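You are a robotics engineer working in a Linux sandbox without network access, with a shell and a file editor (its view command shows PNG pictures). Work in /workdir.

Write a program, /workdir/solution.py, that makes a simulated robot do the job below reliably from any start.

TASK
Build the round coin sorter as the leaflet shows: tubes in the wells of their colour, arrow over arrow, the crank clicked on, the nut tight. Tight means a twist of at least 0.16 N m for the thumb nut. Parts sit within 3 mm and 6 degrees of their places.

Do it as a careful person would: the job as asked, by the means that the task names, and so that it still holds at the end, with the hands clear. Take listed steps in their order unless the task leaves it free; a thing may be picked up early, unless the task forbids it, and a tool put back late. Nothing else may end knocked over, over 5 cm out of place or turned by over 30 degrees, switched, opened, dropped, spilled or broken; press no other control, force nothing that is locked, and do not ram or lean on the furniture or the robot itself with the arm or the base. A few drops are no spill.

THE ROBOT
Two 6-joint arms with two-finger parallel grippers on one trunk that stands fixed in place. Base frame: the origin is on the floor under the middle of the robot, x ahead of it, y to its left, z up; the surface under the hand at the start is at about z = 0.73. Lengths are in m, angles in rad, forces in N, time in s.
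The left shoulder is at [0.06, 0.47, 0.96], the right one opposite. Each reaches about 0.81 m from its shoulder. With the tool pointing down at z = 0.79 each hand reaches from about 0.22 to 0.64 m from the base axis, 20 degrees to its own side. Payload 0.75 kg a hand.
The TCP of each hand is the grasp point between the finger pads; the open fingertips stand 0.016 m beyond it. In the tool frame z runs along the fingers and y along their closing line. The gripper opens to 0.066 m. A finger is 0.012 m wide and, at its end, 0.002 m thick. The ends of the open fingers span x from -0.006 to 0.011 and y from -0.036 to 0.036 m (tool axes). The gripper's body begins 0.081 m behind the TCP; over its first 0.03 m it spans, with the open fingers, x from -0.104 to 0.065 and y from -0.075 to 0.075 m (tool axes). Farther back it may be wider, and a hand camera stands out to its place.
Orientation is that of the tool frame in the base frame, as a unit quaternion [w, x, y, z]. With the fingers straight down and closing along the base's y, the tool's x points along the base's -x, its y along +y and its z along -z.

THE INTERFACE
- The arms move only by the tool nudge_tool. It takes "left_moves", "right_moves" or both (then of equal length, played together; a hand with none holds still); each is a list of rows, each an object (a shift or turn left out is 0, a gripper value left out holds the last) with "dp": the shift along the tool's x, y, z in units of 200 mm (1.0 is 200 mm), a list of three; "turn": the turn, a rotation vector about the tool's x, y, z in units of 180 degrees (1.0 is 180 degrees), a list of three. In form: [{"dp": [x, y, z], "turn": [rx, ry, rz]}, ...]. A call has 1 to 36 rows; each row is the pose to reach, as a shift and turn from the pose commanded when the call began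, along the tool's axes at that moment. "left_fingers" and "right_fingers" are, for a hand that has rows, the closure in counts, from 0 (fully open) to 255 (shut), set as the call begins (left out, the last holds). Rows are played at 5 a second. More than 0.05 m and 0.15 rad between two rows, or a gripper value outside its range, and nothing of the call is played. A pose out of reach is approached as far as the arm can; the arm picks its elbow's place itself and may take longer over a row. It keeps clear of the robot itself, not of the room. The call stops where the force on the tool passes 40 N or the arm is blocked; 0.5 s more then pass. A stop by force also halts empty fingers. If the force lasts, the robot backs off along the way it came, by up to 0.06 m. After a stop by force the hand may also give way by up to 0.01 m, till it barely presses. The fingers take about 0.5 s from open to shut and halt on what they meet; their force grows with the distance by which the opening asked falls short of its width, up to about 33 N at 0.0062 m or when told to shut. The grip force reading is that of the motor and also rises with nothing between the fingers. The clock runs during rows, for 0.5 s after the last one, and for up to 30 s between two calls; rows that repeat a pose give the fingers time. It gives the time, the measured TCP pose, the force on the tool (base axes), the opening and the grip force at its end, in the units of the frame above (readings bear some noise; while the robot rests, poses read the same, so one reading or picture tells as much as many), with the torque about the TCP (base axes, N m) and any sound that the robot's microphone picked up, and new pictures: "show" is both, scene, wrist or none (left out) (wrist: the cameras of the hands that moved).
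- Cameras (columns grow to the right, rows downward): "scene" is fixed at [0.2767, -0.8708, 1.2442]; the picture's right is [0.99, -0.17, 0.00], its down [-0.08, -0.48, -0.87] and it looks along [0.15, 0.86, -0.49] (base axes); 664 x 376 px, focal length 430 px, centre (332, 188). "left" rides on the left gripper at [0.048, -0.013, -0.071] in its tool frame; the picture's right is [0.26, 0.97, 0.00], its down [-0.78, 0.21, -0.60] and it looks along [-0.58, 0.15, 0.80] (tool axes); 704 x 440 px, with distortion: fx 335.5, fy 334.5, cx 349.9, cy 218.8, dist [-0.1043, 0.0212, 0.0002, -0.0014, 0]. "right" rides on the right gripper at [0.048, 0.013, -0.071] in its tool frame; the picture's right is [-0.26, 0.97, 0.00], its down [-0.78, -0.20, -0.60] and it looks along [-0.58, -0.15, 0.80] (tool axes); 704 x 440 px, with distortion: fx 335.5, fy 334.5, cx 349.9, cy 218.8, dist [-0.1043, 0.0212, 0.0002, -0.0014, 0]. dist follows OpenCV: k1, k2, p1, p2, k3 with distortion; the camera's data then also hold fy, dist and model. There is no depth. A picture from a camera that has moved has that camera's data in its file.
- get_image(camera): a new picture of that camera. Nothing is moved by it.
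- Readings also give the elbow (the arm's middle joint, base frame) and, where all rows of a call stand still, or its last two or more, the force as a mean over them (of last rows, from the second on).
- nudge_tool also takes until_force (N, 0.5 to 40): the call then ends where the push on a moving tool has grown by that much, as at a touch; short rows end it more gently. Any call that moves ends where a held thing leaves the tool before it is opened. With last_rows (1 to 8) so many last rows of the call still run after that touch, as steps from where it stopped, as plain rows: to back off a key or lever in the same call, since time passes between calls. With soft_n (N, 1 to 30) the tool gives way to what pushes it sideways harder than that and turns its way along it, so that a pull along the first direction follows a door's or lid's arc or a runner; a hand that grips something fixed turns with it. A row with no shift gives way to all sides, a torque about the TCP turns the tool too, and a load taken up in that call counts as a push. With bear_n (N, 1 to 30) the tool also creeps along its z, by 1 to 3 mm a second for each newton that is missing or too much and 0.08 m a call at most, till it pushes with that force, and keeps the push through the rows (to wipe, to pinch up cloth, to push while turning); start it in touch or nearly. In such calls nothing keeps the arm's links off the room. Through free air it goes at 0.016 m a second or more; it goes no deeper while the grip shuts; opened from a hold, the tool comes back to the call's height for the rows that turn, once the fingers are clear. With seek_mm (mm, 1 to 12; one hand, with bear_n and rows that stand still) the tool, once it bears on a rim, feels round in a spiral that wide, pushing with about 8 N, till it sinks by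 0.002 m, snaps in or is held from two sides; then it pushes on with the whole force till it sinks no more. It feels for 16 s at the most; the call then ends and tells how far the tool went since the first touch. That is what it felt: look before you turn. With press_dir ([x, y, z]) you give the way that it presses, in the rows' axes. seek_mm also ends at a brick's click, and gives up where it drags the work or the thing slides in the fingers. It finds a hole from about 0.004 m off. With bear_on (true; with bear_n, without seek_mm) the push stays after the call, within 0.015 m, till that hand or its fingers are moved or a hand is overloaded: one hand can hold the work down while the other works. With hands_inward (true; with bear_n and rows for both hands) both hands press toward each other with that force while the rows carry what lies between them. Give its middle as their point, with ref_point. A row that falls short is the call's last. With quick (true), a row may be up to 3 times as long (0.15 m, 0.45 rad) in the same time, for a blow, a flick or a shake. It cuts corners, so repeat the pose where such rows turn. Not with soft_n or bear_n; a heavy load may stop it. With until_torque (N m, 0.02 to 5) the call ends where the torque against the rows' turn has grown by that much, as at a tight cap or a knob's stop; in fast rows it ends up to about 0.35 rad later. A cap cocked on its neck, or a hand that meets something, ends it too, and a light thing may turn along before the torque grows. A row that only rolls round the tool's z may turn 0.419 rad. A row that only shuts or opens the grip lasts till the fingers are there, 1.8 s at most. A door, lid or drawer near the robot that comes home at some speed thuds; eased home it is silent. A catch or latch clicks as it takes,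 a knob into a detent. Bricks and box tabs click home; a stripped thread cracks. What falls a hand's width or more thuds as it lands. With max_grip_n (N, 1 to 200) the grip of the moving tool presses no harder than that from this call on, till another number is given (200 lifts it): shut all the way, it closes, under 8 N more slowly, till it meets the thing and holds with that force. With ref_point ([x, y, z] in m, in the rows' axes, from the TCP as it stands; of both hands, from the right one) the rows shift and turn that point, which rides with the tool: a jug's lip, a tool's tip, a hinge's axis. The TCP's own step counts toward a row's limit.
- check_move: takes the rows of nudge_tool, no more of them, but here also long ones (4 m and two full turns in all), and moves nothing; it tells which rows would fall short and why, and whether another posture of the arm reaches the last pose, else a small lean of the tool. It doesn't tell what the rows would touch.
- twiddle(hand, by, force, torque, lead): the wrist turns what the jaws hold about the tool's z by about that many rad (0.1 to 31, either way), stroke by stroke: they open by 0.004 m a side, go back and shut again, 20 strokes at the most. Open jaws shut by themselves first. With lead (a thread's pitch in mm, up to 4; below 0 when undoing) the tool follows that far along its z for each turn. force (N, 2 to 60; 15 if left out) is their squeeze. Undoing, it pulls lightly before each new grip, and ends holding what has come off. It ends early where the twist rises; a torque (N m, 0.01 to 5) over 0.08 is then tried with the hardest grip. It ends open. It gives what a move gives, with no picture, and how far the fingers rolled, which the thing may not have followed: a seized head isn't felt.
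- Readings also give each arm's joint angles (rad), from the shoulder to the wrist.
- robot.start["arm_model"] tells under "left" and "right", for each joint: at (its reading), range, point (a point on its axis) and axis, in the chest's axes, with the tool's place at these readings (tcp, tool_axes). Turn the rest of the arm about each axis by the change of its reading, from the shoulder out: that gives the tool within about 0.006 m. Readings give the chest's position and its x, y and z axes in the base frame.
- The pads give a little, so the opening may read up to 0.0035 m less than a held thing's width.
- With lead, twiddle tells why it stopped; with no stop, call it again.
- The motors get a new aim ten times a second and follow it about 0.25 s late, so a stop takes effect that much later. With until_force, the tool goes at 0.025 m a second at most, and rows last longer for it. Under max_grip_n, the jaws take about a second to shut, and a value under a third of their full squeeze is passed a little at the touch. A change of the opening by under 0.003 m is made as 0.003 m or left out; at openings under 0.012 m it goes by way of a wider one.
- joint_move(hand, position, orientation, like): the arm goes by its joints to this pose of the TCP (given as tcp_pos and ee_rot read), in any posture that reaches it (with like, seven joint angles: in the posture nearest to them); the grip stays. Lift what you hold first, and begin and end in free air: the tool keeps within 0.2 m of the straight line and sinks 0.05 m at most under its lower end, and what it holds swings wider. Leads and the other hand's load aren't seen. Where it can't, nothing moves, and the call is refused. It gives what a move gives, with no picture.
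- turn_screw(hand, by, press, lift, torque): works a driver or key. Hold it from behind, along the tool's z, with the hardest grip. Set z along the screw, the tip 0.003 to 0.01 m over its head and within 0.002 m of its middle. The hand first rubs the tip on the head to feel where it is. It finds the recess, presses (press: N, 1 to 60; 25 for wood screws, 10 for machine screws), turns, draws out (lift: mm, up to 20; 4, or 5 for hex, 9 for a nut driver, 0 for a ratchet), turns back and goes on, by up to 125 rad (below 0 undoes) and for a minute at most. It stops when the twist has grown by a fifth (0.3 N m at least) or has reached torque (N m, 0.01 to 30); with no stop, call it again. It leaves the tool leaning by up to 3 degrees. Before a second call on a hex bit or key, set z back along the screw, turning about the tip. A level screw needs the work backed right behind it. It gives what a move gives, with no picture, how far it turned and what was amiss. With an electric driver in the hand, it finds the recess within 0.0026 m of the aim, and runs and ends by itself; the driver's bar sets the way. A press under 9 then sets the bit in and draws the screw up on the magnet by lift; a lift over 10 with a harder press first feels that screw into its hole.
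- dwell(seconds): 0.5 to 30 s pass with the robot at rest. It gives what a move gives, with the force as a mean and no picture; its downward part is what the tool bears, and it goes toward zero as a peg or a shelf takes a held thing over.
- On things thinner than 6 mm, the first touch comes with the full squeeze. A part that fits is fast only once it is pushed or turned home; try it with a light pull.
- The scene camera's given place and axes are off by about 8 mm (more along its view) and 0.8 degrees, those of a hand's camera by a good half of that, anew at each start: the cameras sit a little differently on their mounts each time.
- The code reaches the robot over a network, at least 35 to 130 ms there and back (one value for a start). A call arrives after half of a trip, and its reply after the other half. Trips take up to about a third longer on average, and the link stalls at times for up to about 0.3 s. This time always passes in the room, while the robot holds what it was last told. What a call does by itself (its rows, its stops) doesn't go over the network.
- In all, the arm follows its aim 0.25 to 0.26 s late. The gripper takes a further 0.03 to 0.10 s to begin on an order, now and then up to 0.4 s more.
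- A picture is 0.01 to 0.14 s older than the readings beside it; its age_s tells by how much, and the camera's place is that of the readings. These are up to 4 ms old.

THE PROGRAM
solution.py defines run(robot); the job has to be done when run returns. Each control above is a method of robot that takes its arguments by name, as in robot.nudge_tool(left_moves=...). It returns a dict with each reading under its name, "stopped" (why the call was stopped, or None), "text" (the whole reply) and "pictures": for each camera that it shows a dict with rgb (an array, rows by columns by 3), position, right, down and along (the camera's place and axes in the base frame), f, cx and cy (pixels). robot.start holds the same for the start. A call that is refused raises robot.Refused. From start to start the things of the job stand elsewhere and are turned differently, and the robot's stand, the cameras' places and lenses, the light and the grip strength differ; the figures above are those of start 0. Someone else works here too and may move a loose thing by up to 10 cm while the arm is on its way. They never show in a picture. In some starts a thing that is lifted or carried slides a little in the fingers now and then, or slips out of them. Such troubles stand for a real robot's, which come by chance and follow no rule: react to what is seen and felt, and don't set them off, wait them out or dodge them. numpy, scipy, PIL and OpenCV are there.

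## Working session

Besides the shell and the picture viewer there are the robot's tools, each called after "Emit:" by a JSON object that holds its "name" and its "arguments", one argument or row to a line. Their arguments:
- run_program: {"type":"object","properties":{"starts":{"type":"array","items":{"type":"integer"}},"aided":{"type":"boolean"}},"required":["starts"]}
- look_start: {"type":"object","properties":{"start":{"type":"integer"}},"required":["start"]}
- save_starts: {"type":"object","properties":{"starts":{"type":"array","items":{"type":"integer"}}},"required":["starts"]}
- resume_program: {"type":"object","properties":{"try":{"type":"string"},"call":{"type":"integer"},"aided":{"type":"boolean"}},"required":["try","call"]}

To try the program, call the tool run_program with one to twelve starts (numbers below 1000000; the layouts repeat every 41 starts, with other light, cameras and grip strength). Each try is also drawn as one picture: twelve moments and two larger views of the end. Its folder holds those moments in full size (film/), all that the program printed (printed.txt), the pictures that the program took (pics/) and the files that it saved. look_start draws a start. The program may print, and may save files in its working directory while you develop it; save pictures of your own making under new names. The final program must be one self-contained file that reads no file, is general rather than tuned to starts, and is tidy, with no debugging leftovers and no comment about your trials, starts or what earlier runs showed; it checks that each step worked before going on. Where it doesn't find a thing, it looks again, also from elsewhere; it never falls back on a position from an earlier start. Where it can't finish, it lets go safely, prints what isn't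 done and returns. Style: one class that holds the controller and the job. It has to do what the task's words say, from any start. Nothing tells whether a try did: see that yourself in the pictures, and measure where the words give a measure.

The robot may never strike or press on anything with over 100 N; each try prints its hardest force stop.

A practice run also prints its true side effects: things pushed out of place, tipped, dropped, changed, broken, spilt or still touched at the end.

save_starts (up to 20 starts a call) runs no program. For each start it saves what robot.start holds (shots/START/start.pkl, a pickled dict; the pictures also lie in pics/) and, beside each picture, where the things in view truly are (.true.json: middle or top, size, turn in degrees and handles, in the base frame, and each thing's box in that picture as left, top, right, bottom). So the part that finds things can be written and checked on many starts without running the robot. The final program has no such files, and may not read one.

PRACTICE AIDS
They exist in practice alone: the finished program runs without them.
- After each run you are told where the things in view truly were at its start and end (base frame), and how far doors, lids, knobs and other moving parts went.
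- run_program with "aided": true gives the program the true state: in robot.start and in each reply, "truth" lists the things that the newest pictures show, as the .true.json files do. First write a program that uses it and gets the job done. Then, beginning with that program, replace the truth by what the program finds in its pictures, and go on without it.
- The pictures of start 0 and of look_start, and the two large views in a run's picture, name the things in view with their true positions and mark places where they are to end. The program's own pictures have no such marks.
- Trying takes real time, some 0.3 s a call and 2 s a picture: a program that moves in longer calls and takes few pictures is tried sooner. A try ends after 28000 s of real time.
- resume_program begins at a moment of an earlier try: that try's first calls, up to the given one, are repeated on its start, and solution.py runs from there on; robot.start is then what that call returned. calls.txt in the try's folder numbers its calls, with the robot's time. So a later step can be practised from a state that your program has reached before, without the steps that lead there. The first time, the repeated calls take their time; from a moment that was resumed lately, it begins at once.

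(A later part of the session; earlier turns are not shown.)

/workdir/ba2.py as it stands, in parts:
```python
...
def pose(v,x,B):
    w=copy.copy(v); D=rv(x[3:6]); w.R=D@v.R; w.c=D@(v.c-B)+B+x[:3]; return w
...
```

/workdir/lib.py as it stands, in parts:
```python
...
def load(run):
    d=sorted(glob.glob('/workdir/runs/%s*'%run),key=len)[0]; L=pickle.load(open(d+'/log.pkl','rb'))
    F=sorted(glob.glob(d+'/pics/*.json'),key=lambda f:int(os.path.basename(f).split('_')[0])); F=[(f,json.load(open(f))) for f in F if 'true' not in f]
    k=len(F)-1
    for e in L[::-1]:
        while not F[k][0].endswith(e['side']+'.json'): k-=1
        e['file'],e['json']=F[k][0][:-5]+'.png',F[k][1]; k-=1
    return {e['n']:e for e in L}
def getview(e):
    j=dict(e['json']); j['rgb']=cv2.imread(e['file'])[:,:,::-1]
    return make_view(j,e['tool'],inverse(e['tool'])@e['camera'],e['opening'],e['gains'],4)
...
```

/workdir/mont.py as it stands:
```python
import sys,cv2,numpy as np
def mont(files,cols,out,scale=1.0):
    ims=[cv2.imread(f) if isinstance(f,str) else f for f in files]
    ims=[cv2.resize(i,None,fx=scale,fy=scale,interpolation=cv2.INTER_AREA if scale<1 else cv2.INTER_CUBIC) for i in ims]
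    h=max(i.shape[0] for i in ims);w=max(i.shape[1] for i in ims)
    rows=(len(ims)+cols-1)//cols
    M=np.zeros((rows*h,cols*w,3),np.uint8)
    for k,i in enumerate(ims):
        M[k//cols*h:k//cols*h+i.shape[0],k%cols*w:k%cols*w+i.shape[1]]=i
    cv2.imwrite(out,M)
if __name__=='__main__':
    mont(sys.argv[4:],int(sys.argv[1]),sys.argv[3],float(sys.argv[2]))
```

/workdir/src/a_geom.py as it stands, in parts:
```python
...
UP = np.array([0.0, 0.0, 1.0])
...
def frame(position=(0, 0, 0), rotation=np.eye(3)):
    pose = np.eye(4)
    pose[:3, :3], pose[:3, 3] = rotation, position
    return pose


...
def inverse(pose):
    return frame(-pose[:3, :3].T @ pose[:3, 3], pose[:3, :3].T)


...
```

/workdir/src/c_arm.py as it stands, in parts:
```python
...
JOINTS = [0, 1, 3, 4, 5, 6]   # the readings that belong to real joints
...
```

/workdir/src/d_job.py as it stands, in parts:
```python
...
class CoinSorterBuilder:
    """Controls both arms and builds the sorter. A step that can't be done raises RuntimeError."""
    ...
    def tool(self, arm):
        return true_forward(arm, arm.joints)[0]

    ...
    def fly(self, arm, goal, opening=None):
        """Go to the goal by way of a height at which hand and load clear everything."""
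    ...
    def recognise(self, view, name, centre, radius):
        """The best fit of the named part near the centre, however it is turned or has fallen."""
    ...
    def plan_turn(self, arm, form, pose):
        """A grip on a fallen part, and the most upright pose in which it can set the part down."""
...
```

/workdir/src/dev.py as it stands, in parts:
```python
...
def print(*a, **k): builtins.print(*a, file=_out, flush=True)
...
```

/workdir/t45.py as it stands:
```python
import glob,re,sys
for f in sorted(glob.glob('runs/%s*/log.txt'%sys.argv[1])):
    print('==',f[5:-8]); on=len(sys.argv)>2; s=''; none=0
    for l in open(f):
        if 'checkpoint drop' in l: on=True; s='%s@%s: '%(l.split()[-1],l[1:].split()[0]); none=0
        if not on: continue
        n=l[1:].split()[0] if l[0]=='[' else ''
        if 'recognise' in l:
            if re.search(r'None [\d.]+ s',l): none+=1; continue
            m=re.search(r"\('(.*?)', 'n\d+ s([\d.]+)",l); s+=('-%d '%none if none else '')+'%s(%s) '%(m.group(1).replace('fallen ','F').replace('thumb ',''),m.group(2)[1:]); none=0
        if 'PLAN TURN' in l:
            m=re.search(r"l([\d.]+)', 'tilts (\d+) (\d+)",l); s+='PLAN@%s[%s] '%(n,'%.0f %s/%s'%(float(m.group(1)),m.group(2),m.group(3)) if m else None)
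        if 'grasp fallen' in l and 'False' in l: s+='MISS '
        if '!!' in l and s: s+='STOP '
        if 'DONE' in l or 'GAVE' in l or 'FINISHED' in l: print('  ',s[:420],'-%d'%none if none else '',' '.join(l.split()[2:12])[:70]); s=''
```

Emit:
{"name": "run_program", "arguments": {
  "starts": [169,170,172,173]
}}

```text
start 169: the program ran to its end; ended at 1773 s after 973 calls; force stops 0; side effects: cs crank is still touched; picture: runs/051_start169/film.png
truly, at the start (base frame, m): round coin sorter base middle [0.486, -0.034, 0.741], turned -75.0 degrees; five pence tube middle [0.45, 0.328, 0.771], turned -90.0 degrees; one penny tube middle [0.37, 0.394, 0.771], turned -90.0 degrees; twenty pence tube middle [0.45, 0.196, 0.771], turned -90.0 degrees; one pound tube middle [0.37, 0.262, 0.771], turned -90.0 degrees; ten pence tube middle [0.45, 0.394, 0.771], turned -90.0 degrees; two pence tube middle [0.37, 0.328, 0.771], turned -90.0 degrees; fifty pence tube middle [0.37, 0.196, 0.771], turned -90.0 degrees; two pound tube middle [0.45, 0.262, 0.771], turned -90.0 degrees; pillar middle [0.555, 0.25, 0.78], turned -90.0 degrees; pillar middle [0.62, 0.25, 0.78], turned -90.0 degrees; pillar middle [0.555, 0.19, 0.78], turned -90.0 degrees; pillar middle [0.62, 0.19, 0.78], turned -90.0 degrees; gauge plate middle [0.563, -0.262, 0.766], turned -88.0 degrees; hopper ring middle [0.392, -0.369, 0.746], turned -88.0 degrees; coin wheel middle [0.59, 0.357, 0.747], turned -90.0 degrees
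truly, at the end (base frame, m): round coin sorter base middle [0.413, 0.029, 0.741], turned -94.0 degrees; five pence tube middle [0.366, 0.013, 0.773], turned -94.0 degrees; one penny tube middle [0.392, -0.017, 0.773], turned -94.0 degrees; twenty pence tube middle [0.432, -0.021, 0.773], turned -94.0 degrees; one pound tube middle [0.461, 0.005, 0.773], turned -93.0 degrees; two pence tube middle [0.439, 0.075, 0.773], turned -94.0 degrees; fifty pence tube middle [0.399, 0.079, 0.773], turned -94.0 degrees; two pound tube middle [0.369, 0.052, 0.773], turned -93.0 degrees; pillar middle [0.472, -0.038, 0.784], turned -83.0 degrees; pillar middle [0.349, -0.029, 0.784], turned -83.0 degrees; pillar middle [0.482, 0.088, 0.784], turned -93.0 degrees; pillar middle [0.358, 0.097, 0.784], turned -94.0 degrees; gauge plate middle [0.407, 0.037, 0.855], turned -94.0 degrees; hopper ring middle [0.415, 0.035, 0.839], turned -94.0 degrees; coin wheel middle [0.415, 0.036, 0.84], turned -94.0 degrees; collar middle [0.581, -0.143, 0.735], turned 99.0 degrees
FAILED RuntimeError('the sorter was not found')
real 2673 s built 16

start 170: the program ran to its end; ended at 1955 s after 1016 calls; force stops 0; side effects: none; picture: runs/051_start170/film.png
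truly, at the start (base frame, m): round coin sorter base middle [0.452, 0.014, 0.741], turned -95.0 degrees; five pence tube middle [0.4, 0.378, 0.771], turned -90.0 degrees; one penny tube middle [0.32, 0.444, 0.771], turned -90.0 degrees; twenty pence tube middle [0.4, 0.246, 0.771], turned -90.0 degrees; one pound tube middle [0.32, 0.312, 0.771], turned -90.0 degrees; ten pence tube middle [0.4, 0.444, 0.771], turned -90.0 degrees; two pence tube middle [0.32, 0.378, 0.771], turned -90.0 degrees; fifty pence tube middle [0.32, 0.246, 0.771], turned -90.0 degrees; two pound tube middle [0.4, 0.312, 0.771], turned -90.0 degrees; pillar middle [0.505, 0.3, 0.78], turned -90.0 degrees; pillar middle [0.57, 0.3, 0.78], turned -90.0 degrees; pillar middle [0.505, 0.24, 0.78], turned -90.0 degrees; pillar middle [0.57, 0.24, 0.78], turned -90.0 degrees; gauge plate middle [0.521, -0.229, 0.766], turned -93.0 degrees; hopper ring middle [0.342, -0.322, 0.746], turned -93.0 degrees; coin wheel middle [0.54, 0.407, 0.747], turned -90.0 degrees
truly, at the end (base frame, m): round coin sorter base middle [0.356, 0.013, 0.741], turned -90.0 degrees; five pence tube middle [0.31, -0.007, 0.773], turned -88.0 degrees; one penny tube middle [0.338, -0.034, 0.773], turned -89.0 degrees; twenty pence tube middle [0.377, -0.035, 0.773], turned -90.0 degrees; one pound tube middle [0.406, -0.007, 0.773], turned -89.0 degrees; ten pence tube middle [0.406, 0.033, 0.773], turned -89.0 degrees; two pence tube middle [0.378, 0.061, 0.773], turned -77.0 degrees; fifty pence tube middle [0.338, 0.061, 0.773], turned -79.0 degrees; two pound tube middle [0.31, 0.033, 0.773], turned -89.0 degrees; pillar middle [0.42, -0.05, 0.784], turned -122.0 degrees; pillar middle [0.295, -0.049, 0.784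], turned -124.0 degrees; pillar middle [0.421, 0.074, 0.784], turned -81.0 degrees; pillar middle [0.297, 0.076, 0.784], turned -79.0 degrees; gauge plate middle [0.35, 0.013, 0.848], turned -90.0 degrees; hopper ring middle [0.358, 0.012, 0.832], turned -90.0 degrees; coin wheel middle [0.357, 0.012, 0.833], turned -86.0 degrees
real 3170 s built 19

start 172: the program ran to its end; ended at 1948 s after 957 calls; force stops 0; side effects: none; picture: runs/051_start172/film.png
truly, at the start (base frame, m): round coin sorter base middle [0.508, -0.042, 0.741], turned -85.0 degrees; five pence tube middle [0.45, 0.328, 0.771], turned -90.0 degrees; one penny tube middle [0.37, 0.394, 0.771], turned -90.0 degrees; twenty pence tube middle [0.45, 0.196, 0.771], turned -90.0 degrees; one pound tube middle [0.37, 0.262, 0.771], turned -90.0 degrees; ten pence tube middle [0.45, 0.394, 0.771], turned -90.0 degrees; two pence tube middle [0.37, 0.328, 0.771], turned -90.0 degrees; fifty pence tube middle [0.37, 0.196, 0.771], turned -90.0 degrees; two pound tube middle [0.45, 0.262, 0.771], turned -90.0 degrees; pillar middle [0.555, 0.25, 0.78], turned -90.0 degrees; pillar middle [0.62, 0.25, 0.78], turned -90.0 degrees; pillar middle [0.555, 0.19, 0.78], turned -90.0 degrees; pillar middle [0.62, 0.19, 0.78], turned -90.0 degrees; gauge plate middle [0.57, -0.276, 0.766], turned -92.0 degrees; hopper ring middle [0.393, -0.373, 0.746], turned -92.0 degrees; coin wheel middle [0.59, 0.357, 0.747], turned -90.0 degrees
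truly, at the end (base frame, m): round coin sorter base middle [0.407, 0.039, 0.741], turned -93.0 degrees; five pence tube middle [0.36, 0.021, 0.773], turned -92.0 degrees; one penny tube middle [0.387, -0.007, 0.773], turned -93.0 degrees; one pound tube middle [0.456, 0.017, 0.773], turned -92.0 degrees; ten pence tube middle [0.459, 0.057, 0.773], turned -92.0 degrees; two pence tube middle [0.433, 0.085, 0.773], turned -93.0 degrees; fifty pence tube middle [0.392, 0.088, 0.773], turned -93.0 degrees; two pound tube middle [0.363, 0.062, 0.773], turned -92.0 degrees; pillar middle [0.468, -0.027, 0.784], turned -103.0 degrees; pillar middle [0.344, -0.02, 0.784], turned -81.0 degrees; pillar middle [0.475, 0.097, 0.784], turned -78.0 degrees; pillar middle [0.351, 0.105, 0.784], turned -80.0 degrees; gauge plate middle [0.402, 0.04, 0.848], turned -94.0 degrees; hopper ring middle [0.41, 0.039, 0.832], turned -93.0 degrees; coin wheel middle [0.41, 0.039, 0.833], turned -90.0 degrees; collar middle [0.41, 0.039, 0.859], turned 3.0 degrees
real 3177 s built 19

start 173: the program ran to its end; ended at 1773 s after 866 calls; force stops 0; side effects: none; picture: runs/051_start173/film.png
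truly, at the start (base frame, m): round coin sorter base middle [0.491, 0.061, 0.741], turned -89.0 degrees; five pence tube middle [0.45, 0.428, 0.771], turned -90.0 degrees; one penny tube middle [0.37, 0.494, 0.771], turned -90.0 degrees; twenty pence tube middle [0.45, 0.296, 0.771], turned -90.0 degrees; one pound tube middle [0.37, 0.362, 0.771], turned -90.0 degrees; ten pence tube middle [0.45, 0.494, 0.771], turned -90.0 degrees; two pence tube middle [0.37, 0.428, 0.771], turned -90.0 degrees; fifty pence tube middle [0.37, 0.296, 0.771], turned -90.0 degrees; two pound tube middle [0.45, 0.362, 0.771], turned -90.0 degrees; pillar middle [0.555, 0.35, 0.78], turned -90.0 degrees; pillar middle [0.62, 0.35, 0.78], turned -90.0 degrees; pillar middle [0.555, 0.29, 0.78], turned -90.0 degrees; pillar middle [0.62, 0.29, 0.78], turned -90.0 degrees; gauge plate middle [0.56, -0.189, 0.766], turned -92.0 degrees; hopper ring middle [0.383, -0.285, 0.746], turned -92.0 degrees; coin wheel middle [0.59, 0.457, 0.747], turned -90.0 degrees
truly, at the end (base frame, m): round coin sorter base middle [0.397, 0.025, 0.741], turned -91.0 degrees; five pence tube middle [0.351, 0.006, 0.773], turned -90.0 degrees; ten pence tube middle [0.448, 0.044, 0.773], turned -93.0 degrees; two pence tube middle [0.42, 0.073, 0.773], turned -91.0 degrees; fifty pence tube middle [0.38, 0.073, 0.773], turned -92.0 degrees; two pound tube middle [0.351, 0.045, 0.773], turned -90.0 degrees; pillar middle [0.34, -0.033, 0.785], turned -75.0 degrees; pillar middle [0.465, 0.091, 0.785], turned -102.0 degrees; pillar middle [0.34, 0.091, 0.785], turned -101.0 degrees; gauge plate middle [0.396, 0.033, 0.85], turned -90.0 degrees; hopper ring middle [0.405, 0.033, 0.833], turned -90.0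 degrees; coin wheel middle [0.405, 0.033, 0.834], turned -89.0 degrees; collar middle [0.446, -0.269, 0.746], turned -29.0 degrees; crank middle [0.45, -0.234, 0.749], turned 177.0 degrees; hopper tray middle [0.475, -0.236, 0.736], turned -92.0 degrees; tube tray middle [0.495, 0.395, 0.739], turned -90.0 degrees
FAILED RuntimeError('the right arm was stopped on its way')
real 2736 s built 16
```

```bash
cd /workdir && python3 t45.py 051
```

```text
== 051_start169
   drop0@459: F90(.78) F90(.78) PLAN@463[8 22/60] crank(.73) crank(.71)   DONE 0 crank [ 482.6 -313.1 732.7] y-89.9 l0.0
   drop1@500: -1 F180(.68) nut(.93)   DONE 1 thumb nut [ 449.8 -199.1 735.8] y-20.6 l0.0
   drop2@517: F-90(.76) F-90(.72) PLAN@521[0 42/48] crank(.69) crank(.76)   DONE 2 crank [ 483.8 -312.6 732.3] y-89.9 l0.0
   drop3@570: F180(.80) F180(.89) PLAN@574[96 37/48] -2 F90(.62) F90(.64) PLAN@605[32 13/48] nut(.92) nut(.93)   DONE 3 thumb nut [ 596.8 -304.2 735.9] y-9.3 l0.0
   drop4@644: -7 collar(.92)   DONE 4 collar [ 578.2 -139.9 732.7] y0.0 l0.0
   drop5@674: F-90(.72) F-90(.77) PLAN@678[32 12/48] crank(.76) crank(.74)   DONE 5 crank [ 486.9 -315.6 731.6] y-96.2 l0.0
   drop6@711: F180(.88) F180(.91) PLAN@715[96 37/48] -25 F90(.66) F90(.75) PLAN@799[8 43/40] nut(.85) nut(.91)   DONE 6 thumb nut [ 490.4 -225.3 735.8] y-13.7 l0.0
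   drop7@837: F-90(.68) F-90(.68) PLAN@841[16 15/60] crank(.69) crank(.72)   DONE 7 crank [ 485.9 -312.8 731. ] y-86.2 l0.0
   drop8@876: -1 F90(.65) F90(.72) PLAN@882[12 35/44] F180(.86) F180(.92) PLAN@905[152 21/48] F180(.91) F180(.92)   GAVE UP 8 thumb nut a fallen part lies where
== 051_start170
   drop0@479: F-90(.82) F-90(.80) PLAN@483[12 18/60] crank(.79) crank(.77)   DONE 0 crank [ 441.2 -273.7 731.1] y-89.8 l0.0
   drop1@514: F180(.74) F180(.89) PLAN@518[96 37/48] -5 F90(.74) -6 F90(.64) -14 F90(.79) F90(.79) PLAN@612[8 42/40] F180(.86) F180(.92) PLAN@634[96 36/48]   GAVE UP 1 thumb nut the right arm was stopped
   drop2@658: F161(.82) F161(.86) PLAN@662[128 20/52] F-90(.72) F-90(.74) PLAN@686[0 34/56] crank(.77) crank(.76)   DONE 2 crank [ 445.5 -273.8 731.4] y-89.4 l0.0
   drop4@719: -2 collar(.97)   DONE 4 collar [ 396.6 -153.8 734.2] y0.0 l0.0
     GAVE UP 5 crank the crank slipped out of the
   drop7@749: F-90(.74) F-90(.82) PLAN@753[36 9/48] F-90(.77) F-90(.69) PLAN@775[0 46/44] crank(.77) crank(.76)   DONE 7 crank [ 445. -273.2 731.5] y-88.8 l0.0
   -7 F180(.87) F180(.82) PLAN@887[96 36/48] -2 F90(.77) F90(.63) PLAN@922[8 43/40] nut(.84) nut(.90) STOP   FINISHED True
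== 051_start172
   drop0@427: F90(.68) F90(.64) PLAN@431[8 22/60] crank(.79) crank(.78)   DONE 0 crank [ 492.8 -320.9 733.4] y-91.8 l0.0
   drop1@463: F180(.69) nut(.91)   DONE 1 thumb nut [ 355.9 -262.9 734.5] y27.3 l0.0
   drop2@476: F90(.85) F90(.85) PLAN@480[0 34/56] crank(.79) crank(.79)   DONE 2 crank [ 492.2 -321.3 733.9] y-91.1 l0.0
   drop3@514: -26 nut(.70)  -24 GAVE UP 3 thumb nut the thumb nut was not
   drop4@633: collar(.94)   DONE 4 collar [ 440. -270.2 734.2] y0.0 l0.0
   drop5@648: F161(.74) F161(.80) PLAN@652[128 20/52] F-90(.75) F-90(.74) PLAN@675[0 42/48] crank(.80) crank(.78)   DONE 5 crank [ 495.2 -319.5 734. ] y-88.4 l0.0
   drop7@709: F-90(.76) F-90(.76) PLAN@713[0 42/48] crank(.78) crank(.78)   DONE 7 crank [ 493.7 -317.1 734. ] y-90.8 l0.0
   collar(.98) -9 F180(.77) F180(.94) PLAN@823[96 36/48] F90(.66) -1 F90(.66) F90(.69) PLAN@850[8 43/40] nut(.90) nut(.90) STOP   FINISHED True
== 051_start173
   drop0@448: F-90(.82) F-90(.81) PLAN@452[8 23/60] crank(.77) crank(.75)   DONE 0 crank [ 478.1 -239.3 731.8] y-88.8 l0.0
   drop1@494: -11 F90(.65) -16 F90(.64)  -23 GAVE UP 1 thumb nut the thumb nut was not
   drop2@612: F161(.80) F161(.85) PLAN@616[128 19/52] F-90(.66) F-90(.64) PLAN@640[0 33/56]   GAVE UP 2 crank the right arm was stopped on
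   drop4@658:  -50 GAVE UP 4 collar the collar was not found
```

```bash
cd /workdir && tail -n 60 runs/051_start169/log.txt | cut -c1-200; echo ======; grep -n "^\[6[3-5][0-9] \|!!\|~~" runs/051_start170/log.txt | sed -n 1,40p | cut -c1-220; echo =====; grep -n "^\[6[4-5][0-9] \|!!\|~~" runs/051_start173/log.txt | sed -n 1,40p | cut -c1-220
```

```text
[876 1566] == checkpoint drop8
[878 1571]   recognise thumb nut None 1.9 s
[880 1575]   recognise thumb nut ('fallen 90', 'n110 s0.65 d[ 2.3  0.8 -0.7] r[-0.1 -0.3  3.3]', '[ 383.3 -323.2  747.2] y-11.8 l90.3', array([168.3,   0. ,  90.3])) 2.4 s
[882 1579]   recognise thumb nut ('fallen 90', 'n109 s0.72 d[ 0.9 -0.7 -2. ] r[-0.2 -0.7  0.3]', '[ 384.1 -323.9  745.8] y-14.7 l90.7', array([165.3,  -0. ,  90.7])) 0.4 s
[882 1579]   PLAN TURN fallen 90 [ 384.1 -323.9  745.8] y-14.7 l90.7 -> ('[ 384.1 -323.9  735.6] y90.0 l12.0', 'tilts 35 44') 0.2 s
[- -]   OWN LOOK ('n115 s0.51 d[-0.9  0.1  0.3] r[0.3 1.4 1.7]', array([-1.2,  0.2,  0.3]))
[886 1590]    settle 0 [ 0.9 -0.8  0.8] [-0.1 -0.2  0.1]
[888 1593]    lower (0.015,) [-0.5  0.3 -0.4] [0.6 0.3 0. ] off [  1.9   0.9 -14.   12.2   5.7  -9. ] [-5.4, -4.1, 6.7] 0.0392
[888 1593]    settle 0 [-0.5  0.3 -0.4] [0.6 0.3 0. ]
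[889 1594]   grasp fallen 90 True 26.9 27.4
[898 1611]    lower (0.006,) [ 1.8 -0.3  2.1] [ 0.3 -0.4 -0.1] off [ -0.2  13.1 -12.1   7.7  -7.2 -13.4] [-13.3, -3.0, 20.0] 0.0269
[903 1621]   recognise thumb nut ('fallen 180', 'n131 s0.86 d[ 0.7 -0.7 -1.7] r[ 0.4 -0.7 -0.1]', '[ 386.9 -319.5  746.8] y-167.6 l179.1', array([ 12.4,   0.3, 179.2])) 2.5 s
[905 1625]   recognise thumb nut ('fallen 180', 'n131 s0.92 d[ 1.4 -4.6 -1.4] r[-0.6 -0.8  0. ]', '[ 386.7 -319.7  747.1] y-175.3 l179.0', array([  4.7,  -0.6, 179.2])) 0.5 s
[905 1625]   PLAN TURN fallen 180 [ 386.7 -319.7  747.1] y-175.3 l179.0 -> ('[ 386.7 -319.7  753.3] y-56.8 l152.0', 'tilts 21 48') 10.2 s
[- -]   OWN LOOK ('n131 s0.78 d[ 0.5 -0.9 -0.6] r[ 0.1 -0.1 -0. ]', array([ 0.5, -0.8, -0.6]))
[908 1640]    settle 0 [-0.1  0.5 -0.6] [-0.1 -0.2  0.2]
[913 1646]    lower (0.015,) [2.8 0.3 2.4] [-0.  -0.  -0.1] off [  2.2  17.2  -6.3   2.  -11.2  -4.6] [-10.9, -9.4, 19.7] 0.0383
[921 1654]    settle 8 [1.1 2.  2.6] [-0.2 -0.3  0.1]
[922 1655]   grasp fallen 180 True 26.9 27.4
[931 1673]    lower (0.006,) [2.4 1.  0.9] [ 0.2 -0.   0. ] off [-3.2  2.2 -4.9  5.9 -7.3 -9.7] [-9.2, 1.6, 11.7] 0.0266
[936 1682]   recognise thumb nut ('fallen 180', 'n131 s0.91 d[ 0.4 -1.4 -2. ] r[ 0.4 -0.6  0.1]', '[ 389.1 -319.   746.5] y-167.4 l179.2', array([ 12.6,   0.3, 179.3])) 2.2 s
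[938 1686]   recognise thumb nut ('fallen 180', 'n132 s0.92 d[-0.5 -0.4 -0.9] r[-0.1 -0.6  0.1]', '[ 388.6 -319.4  747.6] y-179.2 l179.4', array([  0.8,  -0.1, 179.4])) 0.5 s
[938 1686] GAVE UP 8 thumb nut a fallen part lies where the hand has no room
[938 1686] == checkpoint crank
[938 1686]   plan crank right yaw 70 tilt 12 stretch 0.421 0.578
[940 1706]   sorter n617 s0.30 d[-1.6  0.2  6.2] r[0.  0.  0.5] NOT THERE
[945 1718]   FIND sorter 4.1 [412.4  35.3 758.6] y-3.3 l0.0 n975 s0.28 d[-3.1  2.6  2.8] r[-0.2 -0.1  0.1]
[945 1718]   plan crank right yaw 80 tilt 16 stretch 0.405 0.571
[948 1727]   plan crank right yaw 80 tilt 16 stretch 0.406 0.571
[954 1733]    settle 5 [ 0.3  0.1 -2.6] [-0.   0.9  0. ]
[956 1736]    lower (0.015,) [-0.7 -0.  -0. ] [-0.   1.1  0.1] off [-0.  -4.9 -3.2 -8.8 -3.2 10.1] [-2.8, -1.2, 4.5] 0.0476
[956 1736]    settle 0 [-0.7 -0.  -0. ] [-0.   1.1  0.1]
[957 1737]   grasp crank True 35.1 36.0
[960 1745]   grip n125 s0.75 d[ 0.2 -0.2 -0.4] r[0.2 0.2 0.5]
[960 1745]   sorter n234 s0.33 d[ 0.  -0.2 -0.1] r[-0.  -0.1 -0.3] NOT THERE
Traceback (most recent call last):
  File "solution.py", line 1697, in run
    try: script(b)
         ~~~~~~^^^
  File "solution.py", line 1718, in script
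    for name in PARTS[PARTS.index('crank'):]: b.mount(name)
                                              ~~~~~~~^^^^^^
  File "solution.py", line 1671, in mount
    s.check(name); super().mount(name)
                   ~~~~~~~~~~~~~^^^^^^
  File "solution.py", line 1508, in mount
    if self.fit_part(name):
       ~~~~~~~~~~~~~^^^^^^
  File "solution.py", line 1496, in fit_part
    self.insert(arm, name)
    ~~~~~~~~~~~^^^^^^^^^^^
  File "solution.py", line 1385, in insert
    hidden = self.find_sorter() < 4 * MM
             ~~~~~~~~~~~~~~~~^^
  File "solution.py", line 1652, in find_sorter
    r = super().find_sorter(*a); s.say('  FIND sorter', mm(r), ps(s.poses['base']), fs(LASTFIT[0])); return r
  File "solution.py", line 1254, in find_sorter
    raise RuntimeError('the sorter was not found')
RuntimeError: the sorter was not found
[973 1773] == checkpoint end
======
416:[632 1188]   recognise thumb nut ('fallen 180', 'n132 s0.86 d[ 0.6 -0.3 -3.1] r[ 0.3 -0.5  0.1]', '[ 518.8 -204.8  745.4] y-175.3 l179.4', array([  4.7,   0.2, 179.5])) 2.7 s
417:[634 1192]   recognise thumb nut ('fallen 180', 'n131 s0.92 d[ 4.3 -3.1 -2.7] r[-0.2 -0.4  0. ]', '[ 518.6 -204.9  745.8] y-175.4 l179.6', array([  4.6,  -0.2, 179.6])) 0.5 s
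418:[634 1192]   PLAN TURN fallen 180 [ 518.6 -204.9  745.8] y-175.4 l179.6 -> ('[ 518.6 -204.9  749.3] y176.5 l96.0', 'tilts 36 48') 1.6 s
419:[638 1206] GAVE UP 1 thumb nut the right arm was stopped on its way
420:[638 1206]   plan crank right yaw 90 tilt 4 stretch 0.417 0.568
421:[641 1215]   spot crank None 
422:[643 1218]   recognise crank ('crank', 'n191 s0.78 d[ 0.8  1.7 -2.8] r[ 0.  -0.   0.7]', '[ 450.  -270.   731.2] y-89.3 l0.0', array([-89.3,   0. ,   0. ])) 2.5 s
423:[645 1222]   recognise crank ('crank', 'n189 s0.77 d[ 5.9  0.3 -2.5] r[0.  0.  0.8]', '[ 449.9 -269.7  731.5] y-89.2 l0.1', array([-89.2,  -0. ,   0. ])) 0.6 s
424:[645 1222]   plan crank right yaw 90 tilt 4 stretch 0.427 0.568
425:[647 1226]   plan crank right yaw 90 tilt 4 stretch 0.426 0.568
426:[648 1227]    settle 0 [-1.1 -0.2 -0.3] [-0.2  0.1 -0. ]
427:[650 1230]    lower (0.015,) [1.7 0.5 1. ] [ 0.2 -0.3 -0.3] off [-0.9 -5.3 -5.4 -4.6 -5.4  2.2] [-6.0, -2.1, 5.0] 0.048
428:[654 1234]    settle 4 [-0.9  0.3  0.3] [0.2 0.5 0.3]
429:[655 1236]   grasp crank True 35.5 36.0
430:[658 1243] == checkpoint drop2
458:   ~~ 719 heard: thud
470:   !! stopped 732 stopped in row 6 (right hand): the held thing left the tool; the commanded pose is now the measured one
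521:   ~~ 837 heard: snap
621:   !! stopped 1007 stopped in row 10 (left hand): the torque grew by the amount asked; the commanded pose is now the measured one
=====
398:   ~~ 611 heard: thud
410:[640 1258]   recognise crank ('fallen -90', 'n187 s0.64 d[ 6.2  1.9 -1.9] r[ 1.3 -1.   4.1]', '[ 472.4 -258.2  750.1] y-173.2 l88.6', array([-93.6,   7.8, -88.6])) 0.6 s
411:[640 1258]   PLAN TURN fallen -90 [ 472.4 -258.2  750.1] y-173.2 l88.6 -> ('[ 473.1 -239.2  734. ] y-90.0 l0.0', 'tilts 33 56') 0.2 s
412:[644 1268] GAVE UP 2 crank the right arm was stopped on its way
413:[644 1268]   plan collar right yaw 50 tilt 12 stretch 0.394 0.566
414:[646 1273]   plan collar right yaw 50 tilt 12 stretch 0.394 0.566
415:[647 1275]    settle 0 [-0.4  1.3  0.3] [-0.   0.1  0.1]
416:[649 1277]    lower (0.015,) [2.  1.  0.1] [-0.1 -0.4 -0.3] off [ 0.9 -2.5 -8.2  4.7 -0.3 -4.6] [-5.5, -7.4, 3.7] 0.0359
417:[654 1282]    settle 5 [-0.4 -0.4 -1.3] [-0.6  0.3 -0.1]
418:[655 1284]   grasp collar True 22.4 24.0
419:[658 1290] == checkpoint drop4
515:         ~~~~~~^^^
518:                                              ~~~~~~~^^^^^^
521:                   ~~~~~~~~~~~~~^^^^^^
524:    ~~~~~~~~~~~~^^^^^^
529:    ~~~~~~~~~~~^^^^^^^^^^^^^^^^^^^^^^^^^^^^^^^^^^^^^^^^^^^^^^^^^^^^
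532:    ~~~~~~~~^^^^^^^^^^^^^^^^^^^^
```

View /workdir/runs/051_start169/film.png

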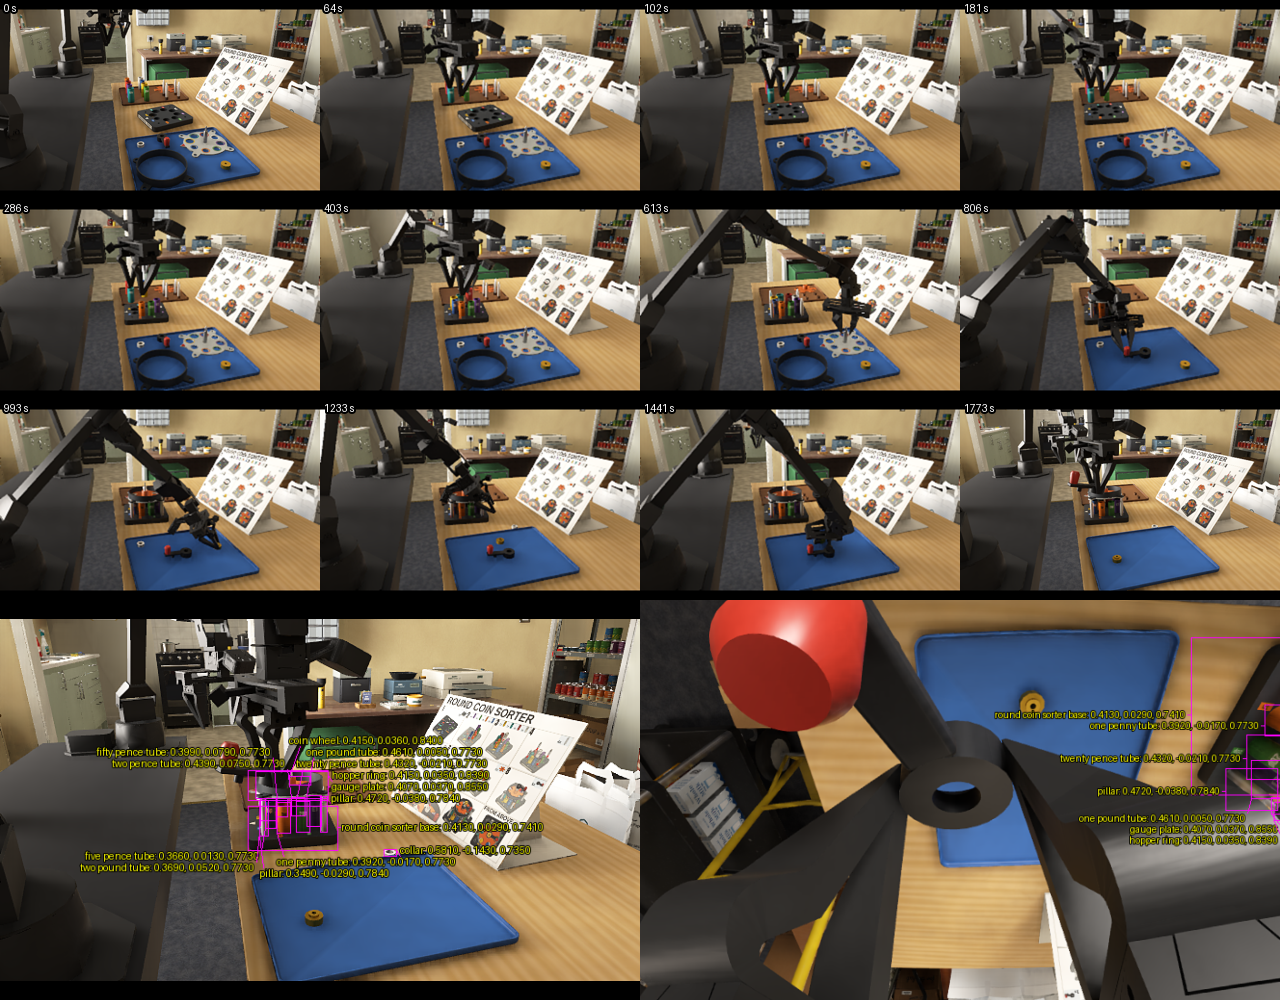

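```bash
cd /workdir && grep -n "INSPECT \(gauge\|hopper\|coin\)" runs/051_start169/log.txt; grep -n "lower\|PLAN\|heard" runs/051_start169/log.txt | sed -n '/PLAN/,$p' | cut -c1-170 | head -60; sed -n '634,639p' runs/051_start170/calls.txt | cut -c1-400; sed -n '640,645p' runs/051_start173/calls.txt | cut -c1-400
```

```text
281:[392 645] INSPECT gauge plate True [-0.5 -0.9  0. ] [ 0.1  0.  -0. ] real 1018
298:[413 682] INSPECT hopper ring True [ 0.4  0.3 -1.4] [-0.  0.  0.] real 1080
317:[446 731] INSPECT coin wheel True [-0.5  1.   0.4] [-0.3  0.1 -0. ] real 1160
328:[463 765]   PLAN TURN fallen 90 [ 522.6 -307.6  751.8] y-75.0 l89.6 -> ('[ 481.5 -312.7  736.5] y-90.0 l8.0', 'tilts 22 60') 0.1 s
331:[471 783]    lower (0.015,) [ 1.  -0.2 -1.6] [ 0.1  0.1 -0.1] off [ -0.7  -6.5  -7.7   7.5  -2.8 -10.3] [-9.9, -7.5, 4.4] 0.0321
334:[484 810]    lower (0.006,) [-0.3 -0.3  1.4] [-0.5 -0.4 -0.4] off [  0.8   8.   -9.4   5.  -14.6  -3.3] [-11.0, -8.0, 16.1] 0.0178
341:[496 834]    lower (0.015,) [0.8 0.4 0.6] [ 0.1  0.1 -0.4] off [ 0.7 -6.8 -8.   4.6 -5.8 -5.6] [-10.3, -2.5, 4.7] 0.0398
353:[512 865]    lower (0.015,) [ 1.  -0.5  0.3] [-0.2 -0.1 -0. ] off [-2.9 -3.9 -6.5  2.6 -1.3 -7.3] [-3.8, -1.5, 4.8] 0.0474
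359:[521 884]   PLAN TURN fallen -90 [ 466.9 -242.3  751.6] y-28.1 l89.5 -> ('[ 481.5 -312.7  734. ] y-90.0 l0.0', 'tilts 42 48') 0.1 s
362:[533 900]    lower (0.015,) [2.  0.1 1.7] [-0.4  0.4 -0. ] off [ 0.6 11.4 -0.7 -7.1 -1.1 12.2] [-4.4, 0.2, 11.4] 0.0318
365:[551 928]    lower (0.006,) [ 0.9 -0.4  3.3] [ 0.5 -0.8  0.1] off [  1.7  11.9 -13.3  -0.4  -9.    5.6] [-12.6, -1.5, 17.2] 0.0181
372:[565 952]    lower (0.015,) [2.  1.1 0.9] [ 0.3 -0.4 -0.1] off [-1.6 -2.3 -6.5  7.9 -1.3 -8.5] [-3.3, -2.5, 4.0] 0.039
378:[574 970]   PLAN TURN fallen 180 [ 599.8 -293.9  747.5] y-167.5 l179.2 -> ('[ 599.8 -293.9  749.3] y169.7 l96.0', 'tilts 37 48') 1.5 s
381:[584 990]    lower (0.015,) [1.6 1.  1.1] [ 0.2 -0.2  0. ] off [-2.5 -9.3 -3.4  8.7  4.8 -9.5] [-6.7, -3.6, 5.9] 0.039
384:[594 1008]    lower (0.006,) [ 0.9 -0.5  4.9] [ 0.2 -0.2 -0.1] off [ -0.9   7.7 -13.5   1.4  -3.5  -3.5] [-9.1, -2.1, 9.7] 0.0269
389:[605 1031]   PLAN TURN fallen 90 [ 597.5 -296.8  747.7] y-90.9 l92.5 -> ('[ 597.5 -296.8  738.4] y90.0 l32.0', 'tilts 13 48') 0.2 s
392:[612 1043]    lower (0.015,) [ 1.5 -0.5  0.7] [-0.2  0.   0. ] off [ -1.1 -16.1  12.5   3.1 -10.2   1.6] [-3.1, -1.2, 2.5] 0.039
395:[625 1062]    lower (0.006,) [ 2.6 -0.6  5.8] [ 0.6 -0.4 -0.3] off [  2.1   9.  -15.2  -3.8 -10.8  -8.6] [-17.2, -3.7, 14.4] 0.0262
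402:[638 1086]    lower (0.015,) [ 0.9 -1.4 -0.8] [-0.5 -0.1 -0.3] off [  0.2  -0.1 -10.8  14.9  -1.8 -16.7] [-5.0, -5.1, 3.6] 0.036
405:   ~~ 644 heard: thud
419:[669 1134]    lower (0.015,) [-1.3  1.  -0.1] [0.2 0.9 0.3] off [-0.4 -4.6 -6.3 -8.  -5.4  8.2] [-6.8, -2.2, 4.9] 0.0482
425:[678 1154]   PLAN TURN fallen -90 [ 437.3 -234.9  751. ] y-73.3 l89.4 -> ('[ 481.5 -312.7  743.5] y-90.0 l32.0', 'tilts 12 48') 0.2 s
428:[684 1163]    lower (0.015,) [0.3 1.3 0.4] [-0.   0.3  0.3] off [ 1.6 -1.3 -4.7 -3.9 -1.8  5.9] [-2.2, -1.1, 5.1] 0.032
431:[693 1180]    lower (0.006,) [1.4 0.  1.2] [ 0.2 -0.6  0.1] off [ -1.   -0.6 -11.9  -2.8  -0.1  13.8] [-11.3, -0.8, 8.4] 0.0181
438:[707 1205]    lower (0.015,) [ 0.2  0.5 -0.1] [-0.   0.4  0. ] off [ 2.1 -7.6 -4.4  1.1  4.   0.1] [-3.0, -1.2, 2.6] 0.039
444:[715 1224]   PLAN TURN fallen 180 [ 488.7 -235.6  747.7] y168.8 l179.0 -> ('[ 488.7 -235.6  749.3] y-90.0 l96.0', 'tilts 37 48') 1.6 s
447:[726 1244]    lower (0.015,) [1.3 1.4 1.1] [-0.3 -0.2  0.4] off [-2.5  2.9 -7.5 11.5  2.9 -2.7] [-3.3, -0.7, 8.8] 0.0394
450:[740 1271]    lower (0.006,) [0.8 1.4 4.6] [ 0.3 -0.3 -0.4] off [  2.6   5.6  -3.4  -1.  -15.8   8.8] [-5.8, -2.9, 14.1] 0.0264
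478:[799 1431]   PLAN TURN fallen 90 [ 491.4 -230.6  745.7] y91.6 l91.0 -> ('[ 491.4 -230.6  735.1] y-90.0 l8.0', 'tilts 43 40') 0.2 s
481:[804 1440]    lower (0.015,) [ 1.   1.3 -0.8] [-0.1 -0.5  0. ] off [  1.1  -7.7 -11.3   4.7   2.6  -2.2] [-11.6, -3.2, 4.4] 0.039
484:[816 1459]    lower (0.006,) [-0.7  2.3  4. ] [ 0.3 -0.2 -0. ] off [  1.4   8.2 -17.3   1.   -7.1   1.3] [-19.4, -15.5, 13.2] 0.0263
492:[833 1486]    lower (0.015,) [ 0.1 -0.1 -0.3] [-0.3  0.3 -0.1] off [-3.3 -6.5 -4.6 -0.9 -6.4 -4.5] [-4.6, -1.5, 3.9] 0.048
495:   ~~ 837 heard: thud
499:[841 1504]   PLAN TURN fallen -90 [ 329.3 -305.6  749.8] y108.1 l88.5 -> ('[ 481.5 -312.7  739. ] y-90.0 l16.0', 'tilts 15 60') 0.1 s
502:[848 1514]    lower (0.015,) [-2.6 -1.7 -1.7] [-0.3  0.2  0.1] off [ 2.6 -7.5 -3.4 -2.8 -9.1  3.5] [-5.1, -5.1, 3.6] 0.032
505:[858 1533]    lower (0.006,) [ 1.5 -0.3  0.7] [ 0.2 -1.1  0.7] off [-0.4  1.7 -4.7  5.6 -7.8 10.3] [-10.6, -1.6, 11.3] 0.018
512:[870 1554]    lower (0.015,) [2.4 0.5 0.3] [0.  0.  0.1] off [-0.4 -7.4 -0.8 -2.3 -8.3  6.2] [-1.1, -0.1, 4.5] 0.039
515:   ~~ 876 heard: thud
520:[882 1579]   PLAN TURN fallen 90 [ 384.1 -323.9  745.8] y-14.7 l90.7 -> ('[ 384.1 -323.9  735.6] y90.0 l12.0', 'tilts 35 44') 0.2 s
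523:[888 1593]    lower (0.015,) [-0.5  0.3 -0.4] [0.6 0.3 0. ] off [  1.9   0.9 -14.   12.2   5.7  -9. ] [-5.4, -4.1, 6.7] 0.0392
526:[898 1611]    lower (0.006,) [ 1.8 -0.3  2.1] [ 0.3 -0.4 -0.1] off [ -0.2  13.1 -12.1   7.7  -7.2 -13.4] [-13.3, -3.0, 20.0] 0.0269
529:[905 1625]   PLAN TURN fallen 180 [ 386.7 -319.7  747.1] y-175.3 l179.0 -> ('[ 386.7 -319.7  753.3] y-56.8 l152.0', 'tilts 21 48') 10.2 s
532:[913 1646]    lower (0.015,) [2.8 0.3 2.4] [-0.  -0.  -0.1] off [  2.2  17.2  -6.3   2.  -11.2  -4.6] [-10.9, -9.4, 19.7] 0.0383
535:[931 1673]    lower (0.006,) [2.4 1.  0.9] [ 0.2 -0.   0. ] off [-3.2  2.2 -4.9  5.9 -7.3 -9.7] [-9.2, 1.6, 11.7] 0.0266
546:[956 1736]    lower (0.015,) [-0.7 -0.  -0. ] [-0.   1.1  0.1] off [-0.  -4.9 -3.2 -8.8 -3.2 10.1] [-2.8, -1.2, 4.5] 0.0476
634 1192.3 s get_image
635 1201.0 s nudge_tool
636 1201.9 s joint_move
637 1204.9 s nudge_tool
638 1205.8 s joint_move
639 1213.8 s nudge_tool
640 1257.9 s get_image
641 1263.3 s nudge_tool
642 1264.1 s joint_move
643 1266.9 s nudge_tool
644 1267.8 s joint_move
645 1273.0 s nudge_tool
```

```bash
cd /workdir && cat > t49.py <<'E'
from lib import *
exec(open('src/d_job.py').read())
for r,n,name in (('051_start170',634,'thumb nut'),('051_start173',640,'crank')):
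    L=load(r); e=L[n]; st=pickle.load(open('runs/%s/ck_end.pkl'%r,'rb')); S=pickle.load(open('runs/%s/start.pkl'%r,'rb'))
    b=CoinSorterBuilder.__new__(CoinSorterBuilder); vars(b).update(st); b.poses={k:p for k,p in e['poses'].items() if k!=name}; b.built=e['built']
    arm=b.arms[0]; arm.joints=e['joints']; arm.held=None; v=getview(e)
    ax=v.tool[:3,:3]@(np.array([.010,0,.016])-(inverse(v.tool)@v.camera)[:3,3]); k=(.741-v.camera[2,3])/ax[2]; c=v.camera[:3,3]+ax*k; c[2]=.734
    f=b.recognise(v,name,c,.03); grip,goal=b.plan_turn(arm,f.form,f.pose)
    def follow(arm,path,free=True,opening=None):
        print(np.array(path)[::3]); print(path[-1]); return True
    b.follow=follow; b.fly(arm,f.pose@grip@frame(UP*-.045)); print(np.array(S['arm_model']['right']['range'])[JOINTS].T, arm.sense)
E
python3 t49.py
```

```text
[[ 0.55  0.46  1.41  0.03  1.3   0.07]
 [ 0.57  0.47  1.39 -0.01  1.32 -0.02]
 [ 0.6   0.49  1.36 -0.08  1.35 -0.18]
 [ 0.64  0.51  1.34 -0.2   1.36 -0.43]
 [ 0.7   0.5   1.38 -0.35  1.3  -0.76]
 [ 0.74  0.46  1.48 -0.49  1.18 -1.09]
 [ 0.75  0.42  1.59 -0.6   1.03 -1.37]
 [ 0.75  0.38  1.66 -0.67  0.92 -1.56]
 [ 0.75  0.37  1.7  -0.69  0.86 -1.67]
 [ 0.74  0.44  1.75 -0.79  0.75 -1.58]
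 [ 0.74  0.63  1.78 -1.02  0.63 -1.3 ]]
[ 0.74  0.63  1.78 -1.02  0.63 -1.3 ]
[[-3.05 -1.82  0.03 -3.05 -1.83 -3.05]
 [ 3.05  1.22  3.11  3.05  2.2   3.05]] [1. 1. 1. 1. 1. 1.]
[[ 0.58  0.23  1.75  0.01  1.16  0.13]
 [ 0.65  0.33  1.62 -0.08  1.3   0.02]
 [ 0.76  0.49  1.4  -0.24  1.51 -0.21]
 [ 0.83  0.6   1.27 -0.37  1.64 -0.42]
 [ 0.85  0.65  1.26 -0.41  1.62 -0.46]
 [ 0.85  0.82  1.32 -0.41  1.41 -0.36]]
[ 0.85  0.82  1.32 -0.41  1.41 -0.36]
[[-3.05 -1.82  0.03 -3.05 -1.83 -3.05]
 [ 3.05  1.22  3.11  3.05  2.2   3.05]] [1. 1. 1. 1. 1. 1.]
```

```bash
cd /workdir && ls runs/051_start173/film runs/051_start170/film runs/051_start169/film; tail -n 42 runs/051_start173/log.txt | cut -c1-200 | grep -v "\^\|File"
```

```text
runs/051_start169/film:
00_0s.png
01_64s.png
02_102s.png
03_181s.png
04_286s.png
05_403s.png
06_613s.png
07_806s.png
08_993s.png
09_1233s.png
10_1441s.png
11_1773s.png

runs/051_start170/film:
00_0s.png
01_65s.png
02_108s.png
03_190s.png
04_298s.png
05_467s.png
06_650s.png
07_891s.png
08_1103s.png
09_1370s.png
10_1602s.png
11_1955s.png

runs/051_start173/film:
00_0s.png
01_63s.png
02_99s.png
03_170s.png
04_265s.png
05_425s.png
06_585s.png
07_818s.png
08_1020s.png
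09_1267s.png
10_1480s.png
11_1773s.png
[821 1612]   recognise crank None 2.7 s
[824 1620]   recognise crank None 5.5 s
[827 1630]   recognise crank None 3.2 s
[830 1638]   recognise crank None 4.2 s
[832 1644]   recognise crank None 5.0 s
[835 1656]   recognise crank None 5.9 s
[837 1664]   recognise crank None 4.1 s
[840 1676]   recognise crank None 4.4 s
[843 1689]   recognise crank None 6.0 s
[846 1704]   recognise crank None 6.0 s
[849 1719]   recognise crank None 4.2 s
[852 1732]   recognise crank None 3.9 s
[855 1743]   recognise crank None 3.7 s
[857 1749]   recognise crank None 2.8 s
[860 1759]   recognise crank ('fallen -90', 'n162 s0.72 d[-1.6  0.5 -2.6] r[ 1.2 -0.2 -2.7]', '[ 472.4 -257.5  749.4] y-173.2 l88.8', array([-92.9,   7.2, -88.8])) 3.2 s
[862 1764]   recognise crank ('fallen -90', 'n172 s0.69 d[-4.3 -0.  -3. ] r[ 1.6 -0.2 -2.6]', '[ 472.6 -257.5  749. ] y-169.7 l88.4', array([-92.8,   7.2, -88.4])) 0.7 s
[862 1764]   PLAN TURN fallen -90 [ 472.6 -257.5  749. ] y-169.7 l88.4 -> ('[ 473.1 -239.2  734. ] y-90.0 l0.0', 'tilts 37 52') 0.2 s
Traceback (most recent call last):
RuntimeError: the right arm was stopped on its way
[866 1773] == checkpoint end
```

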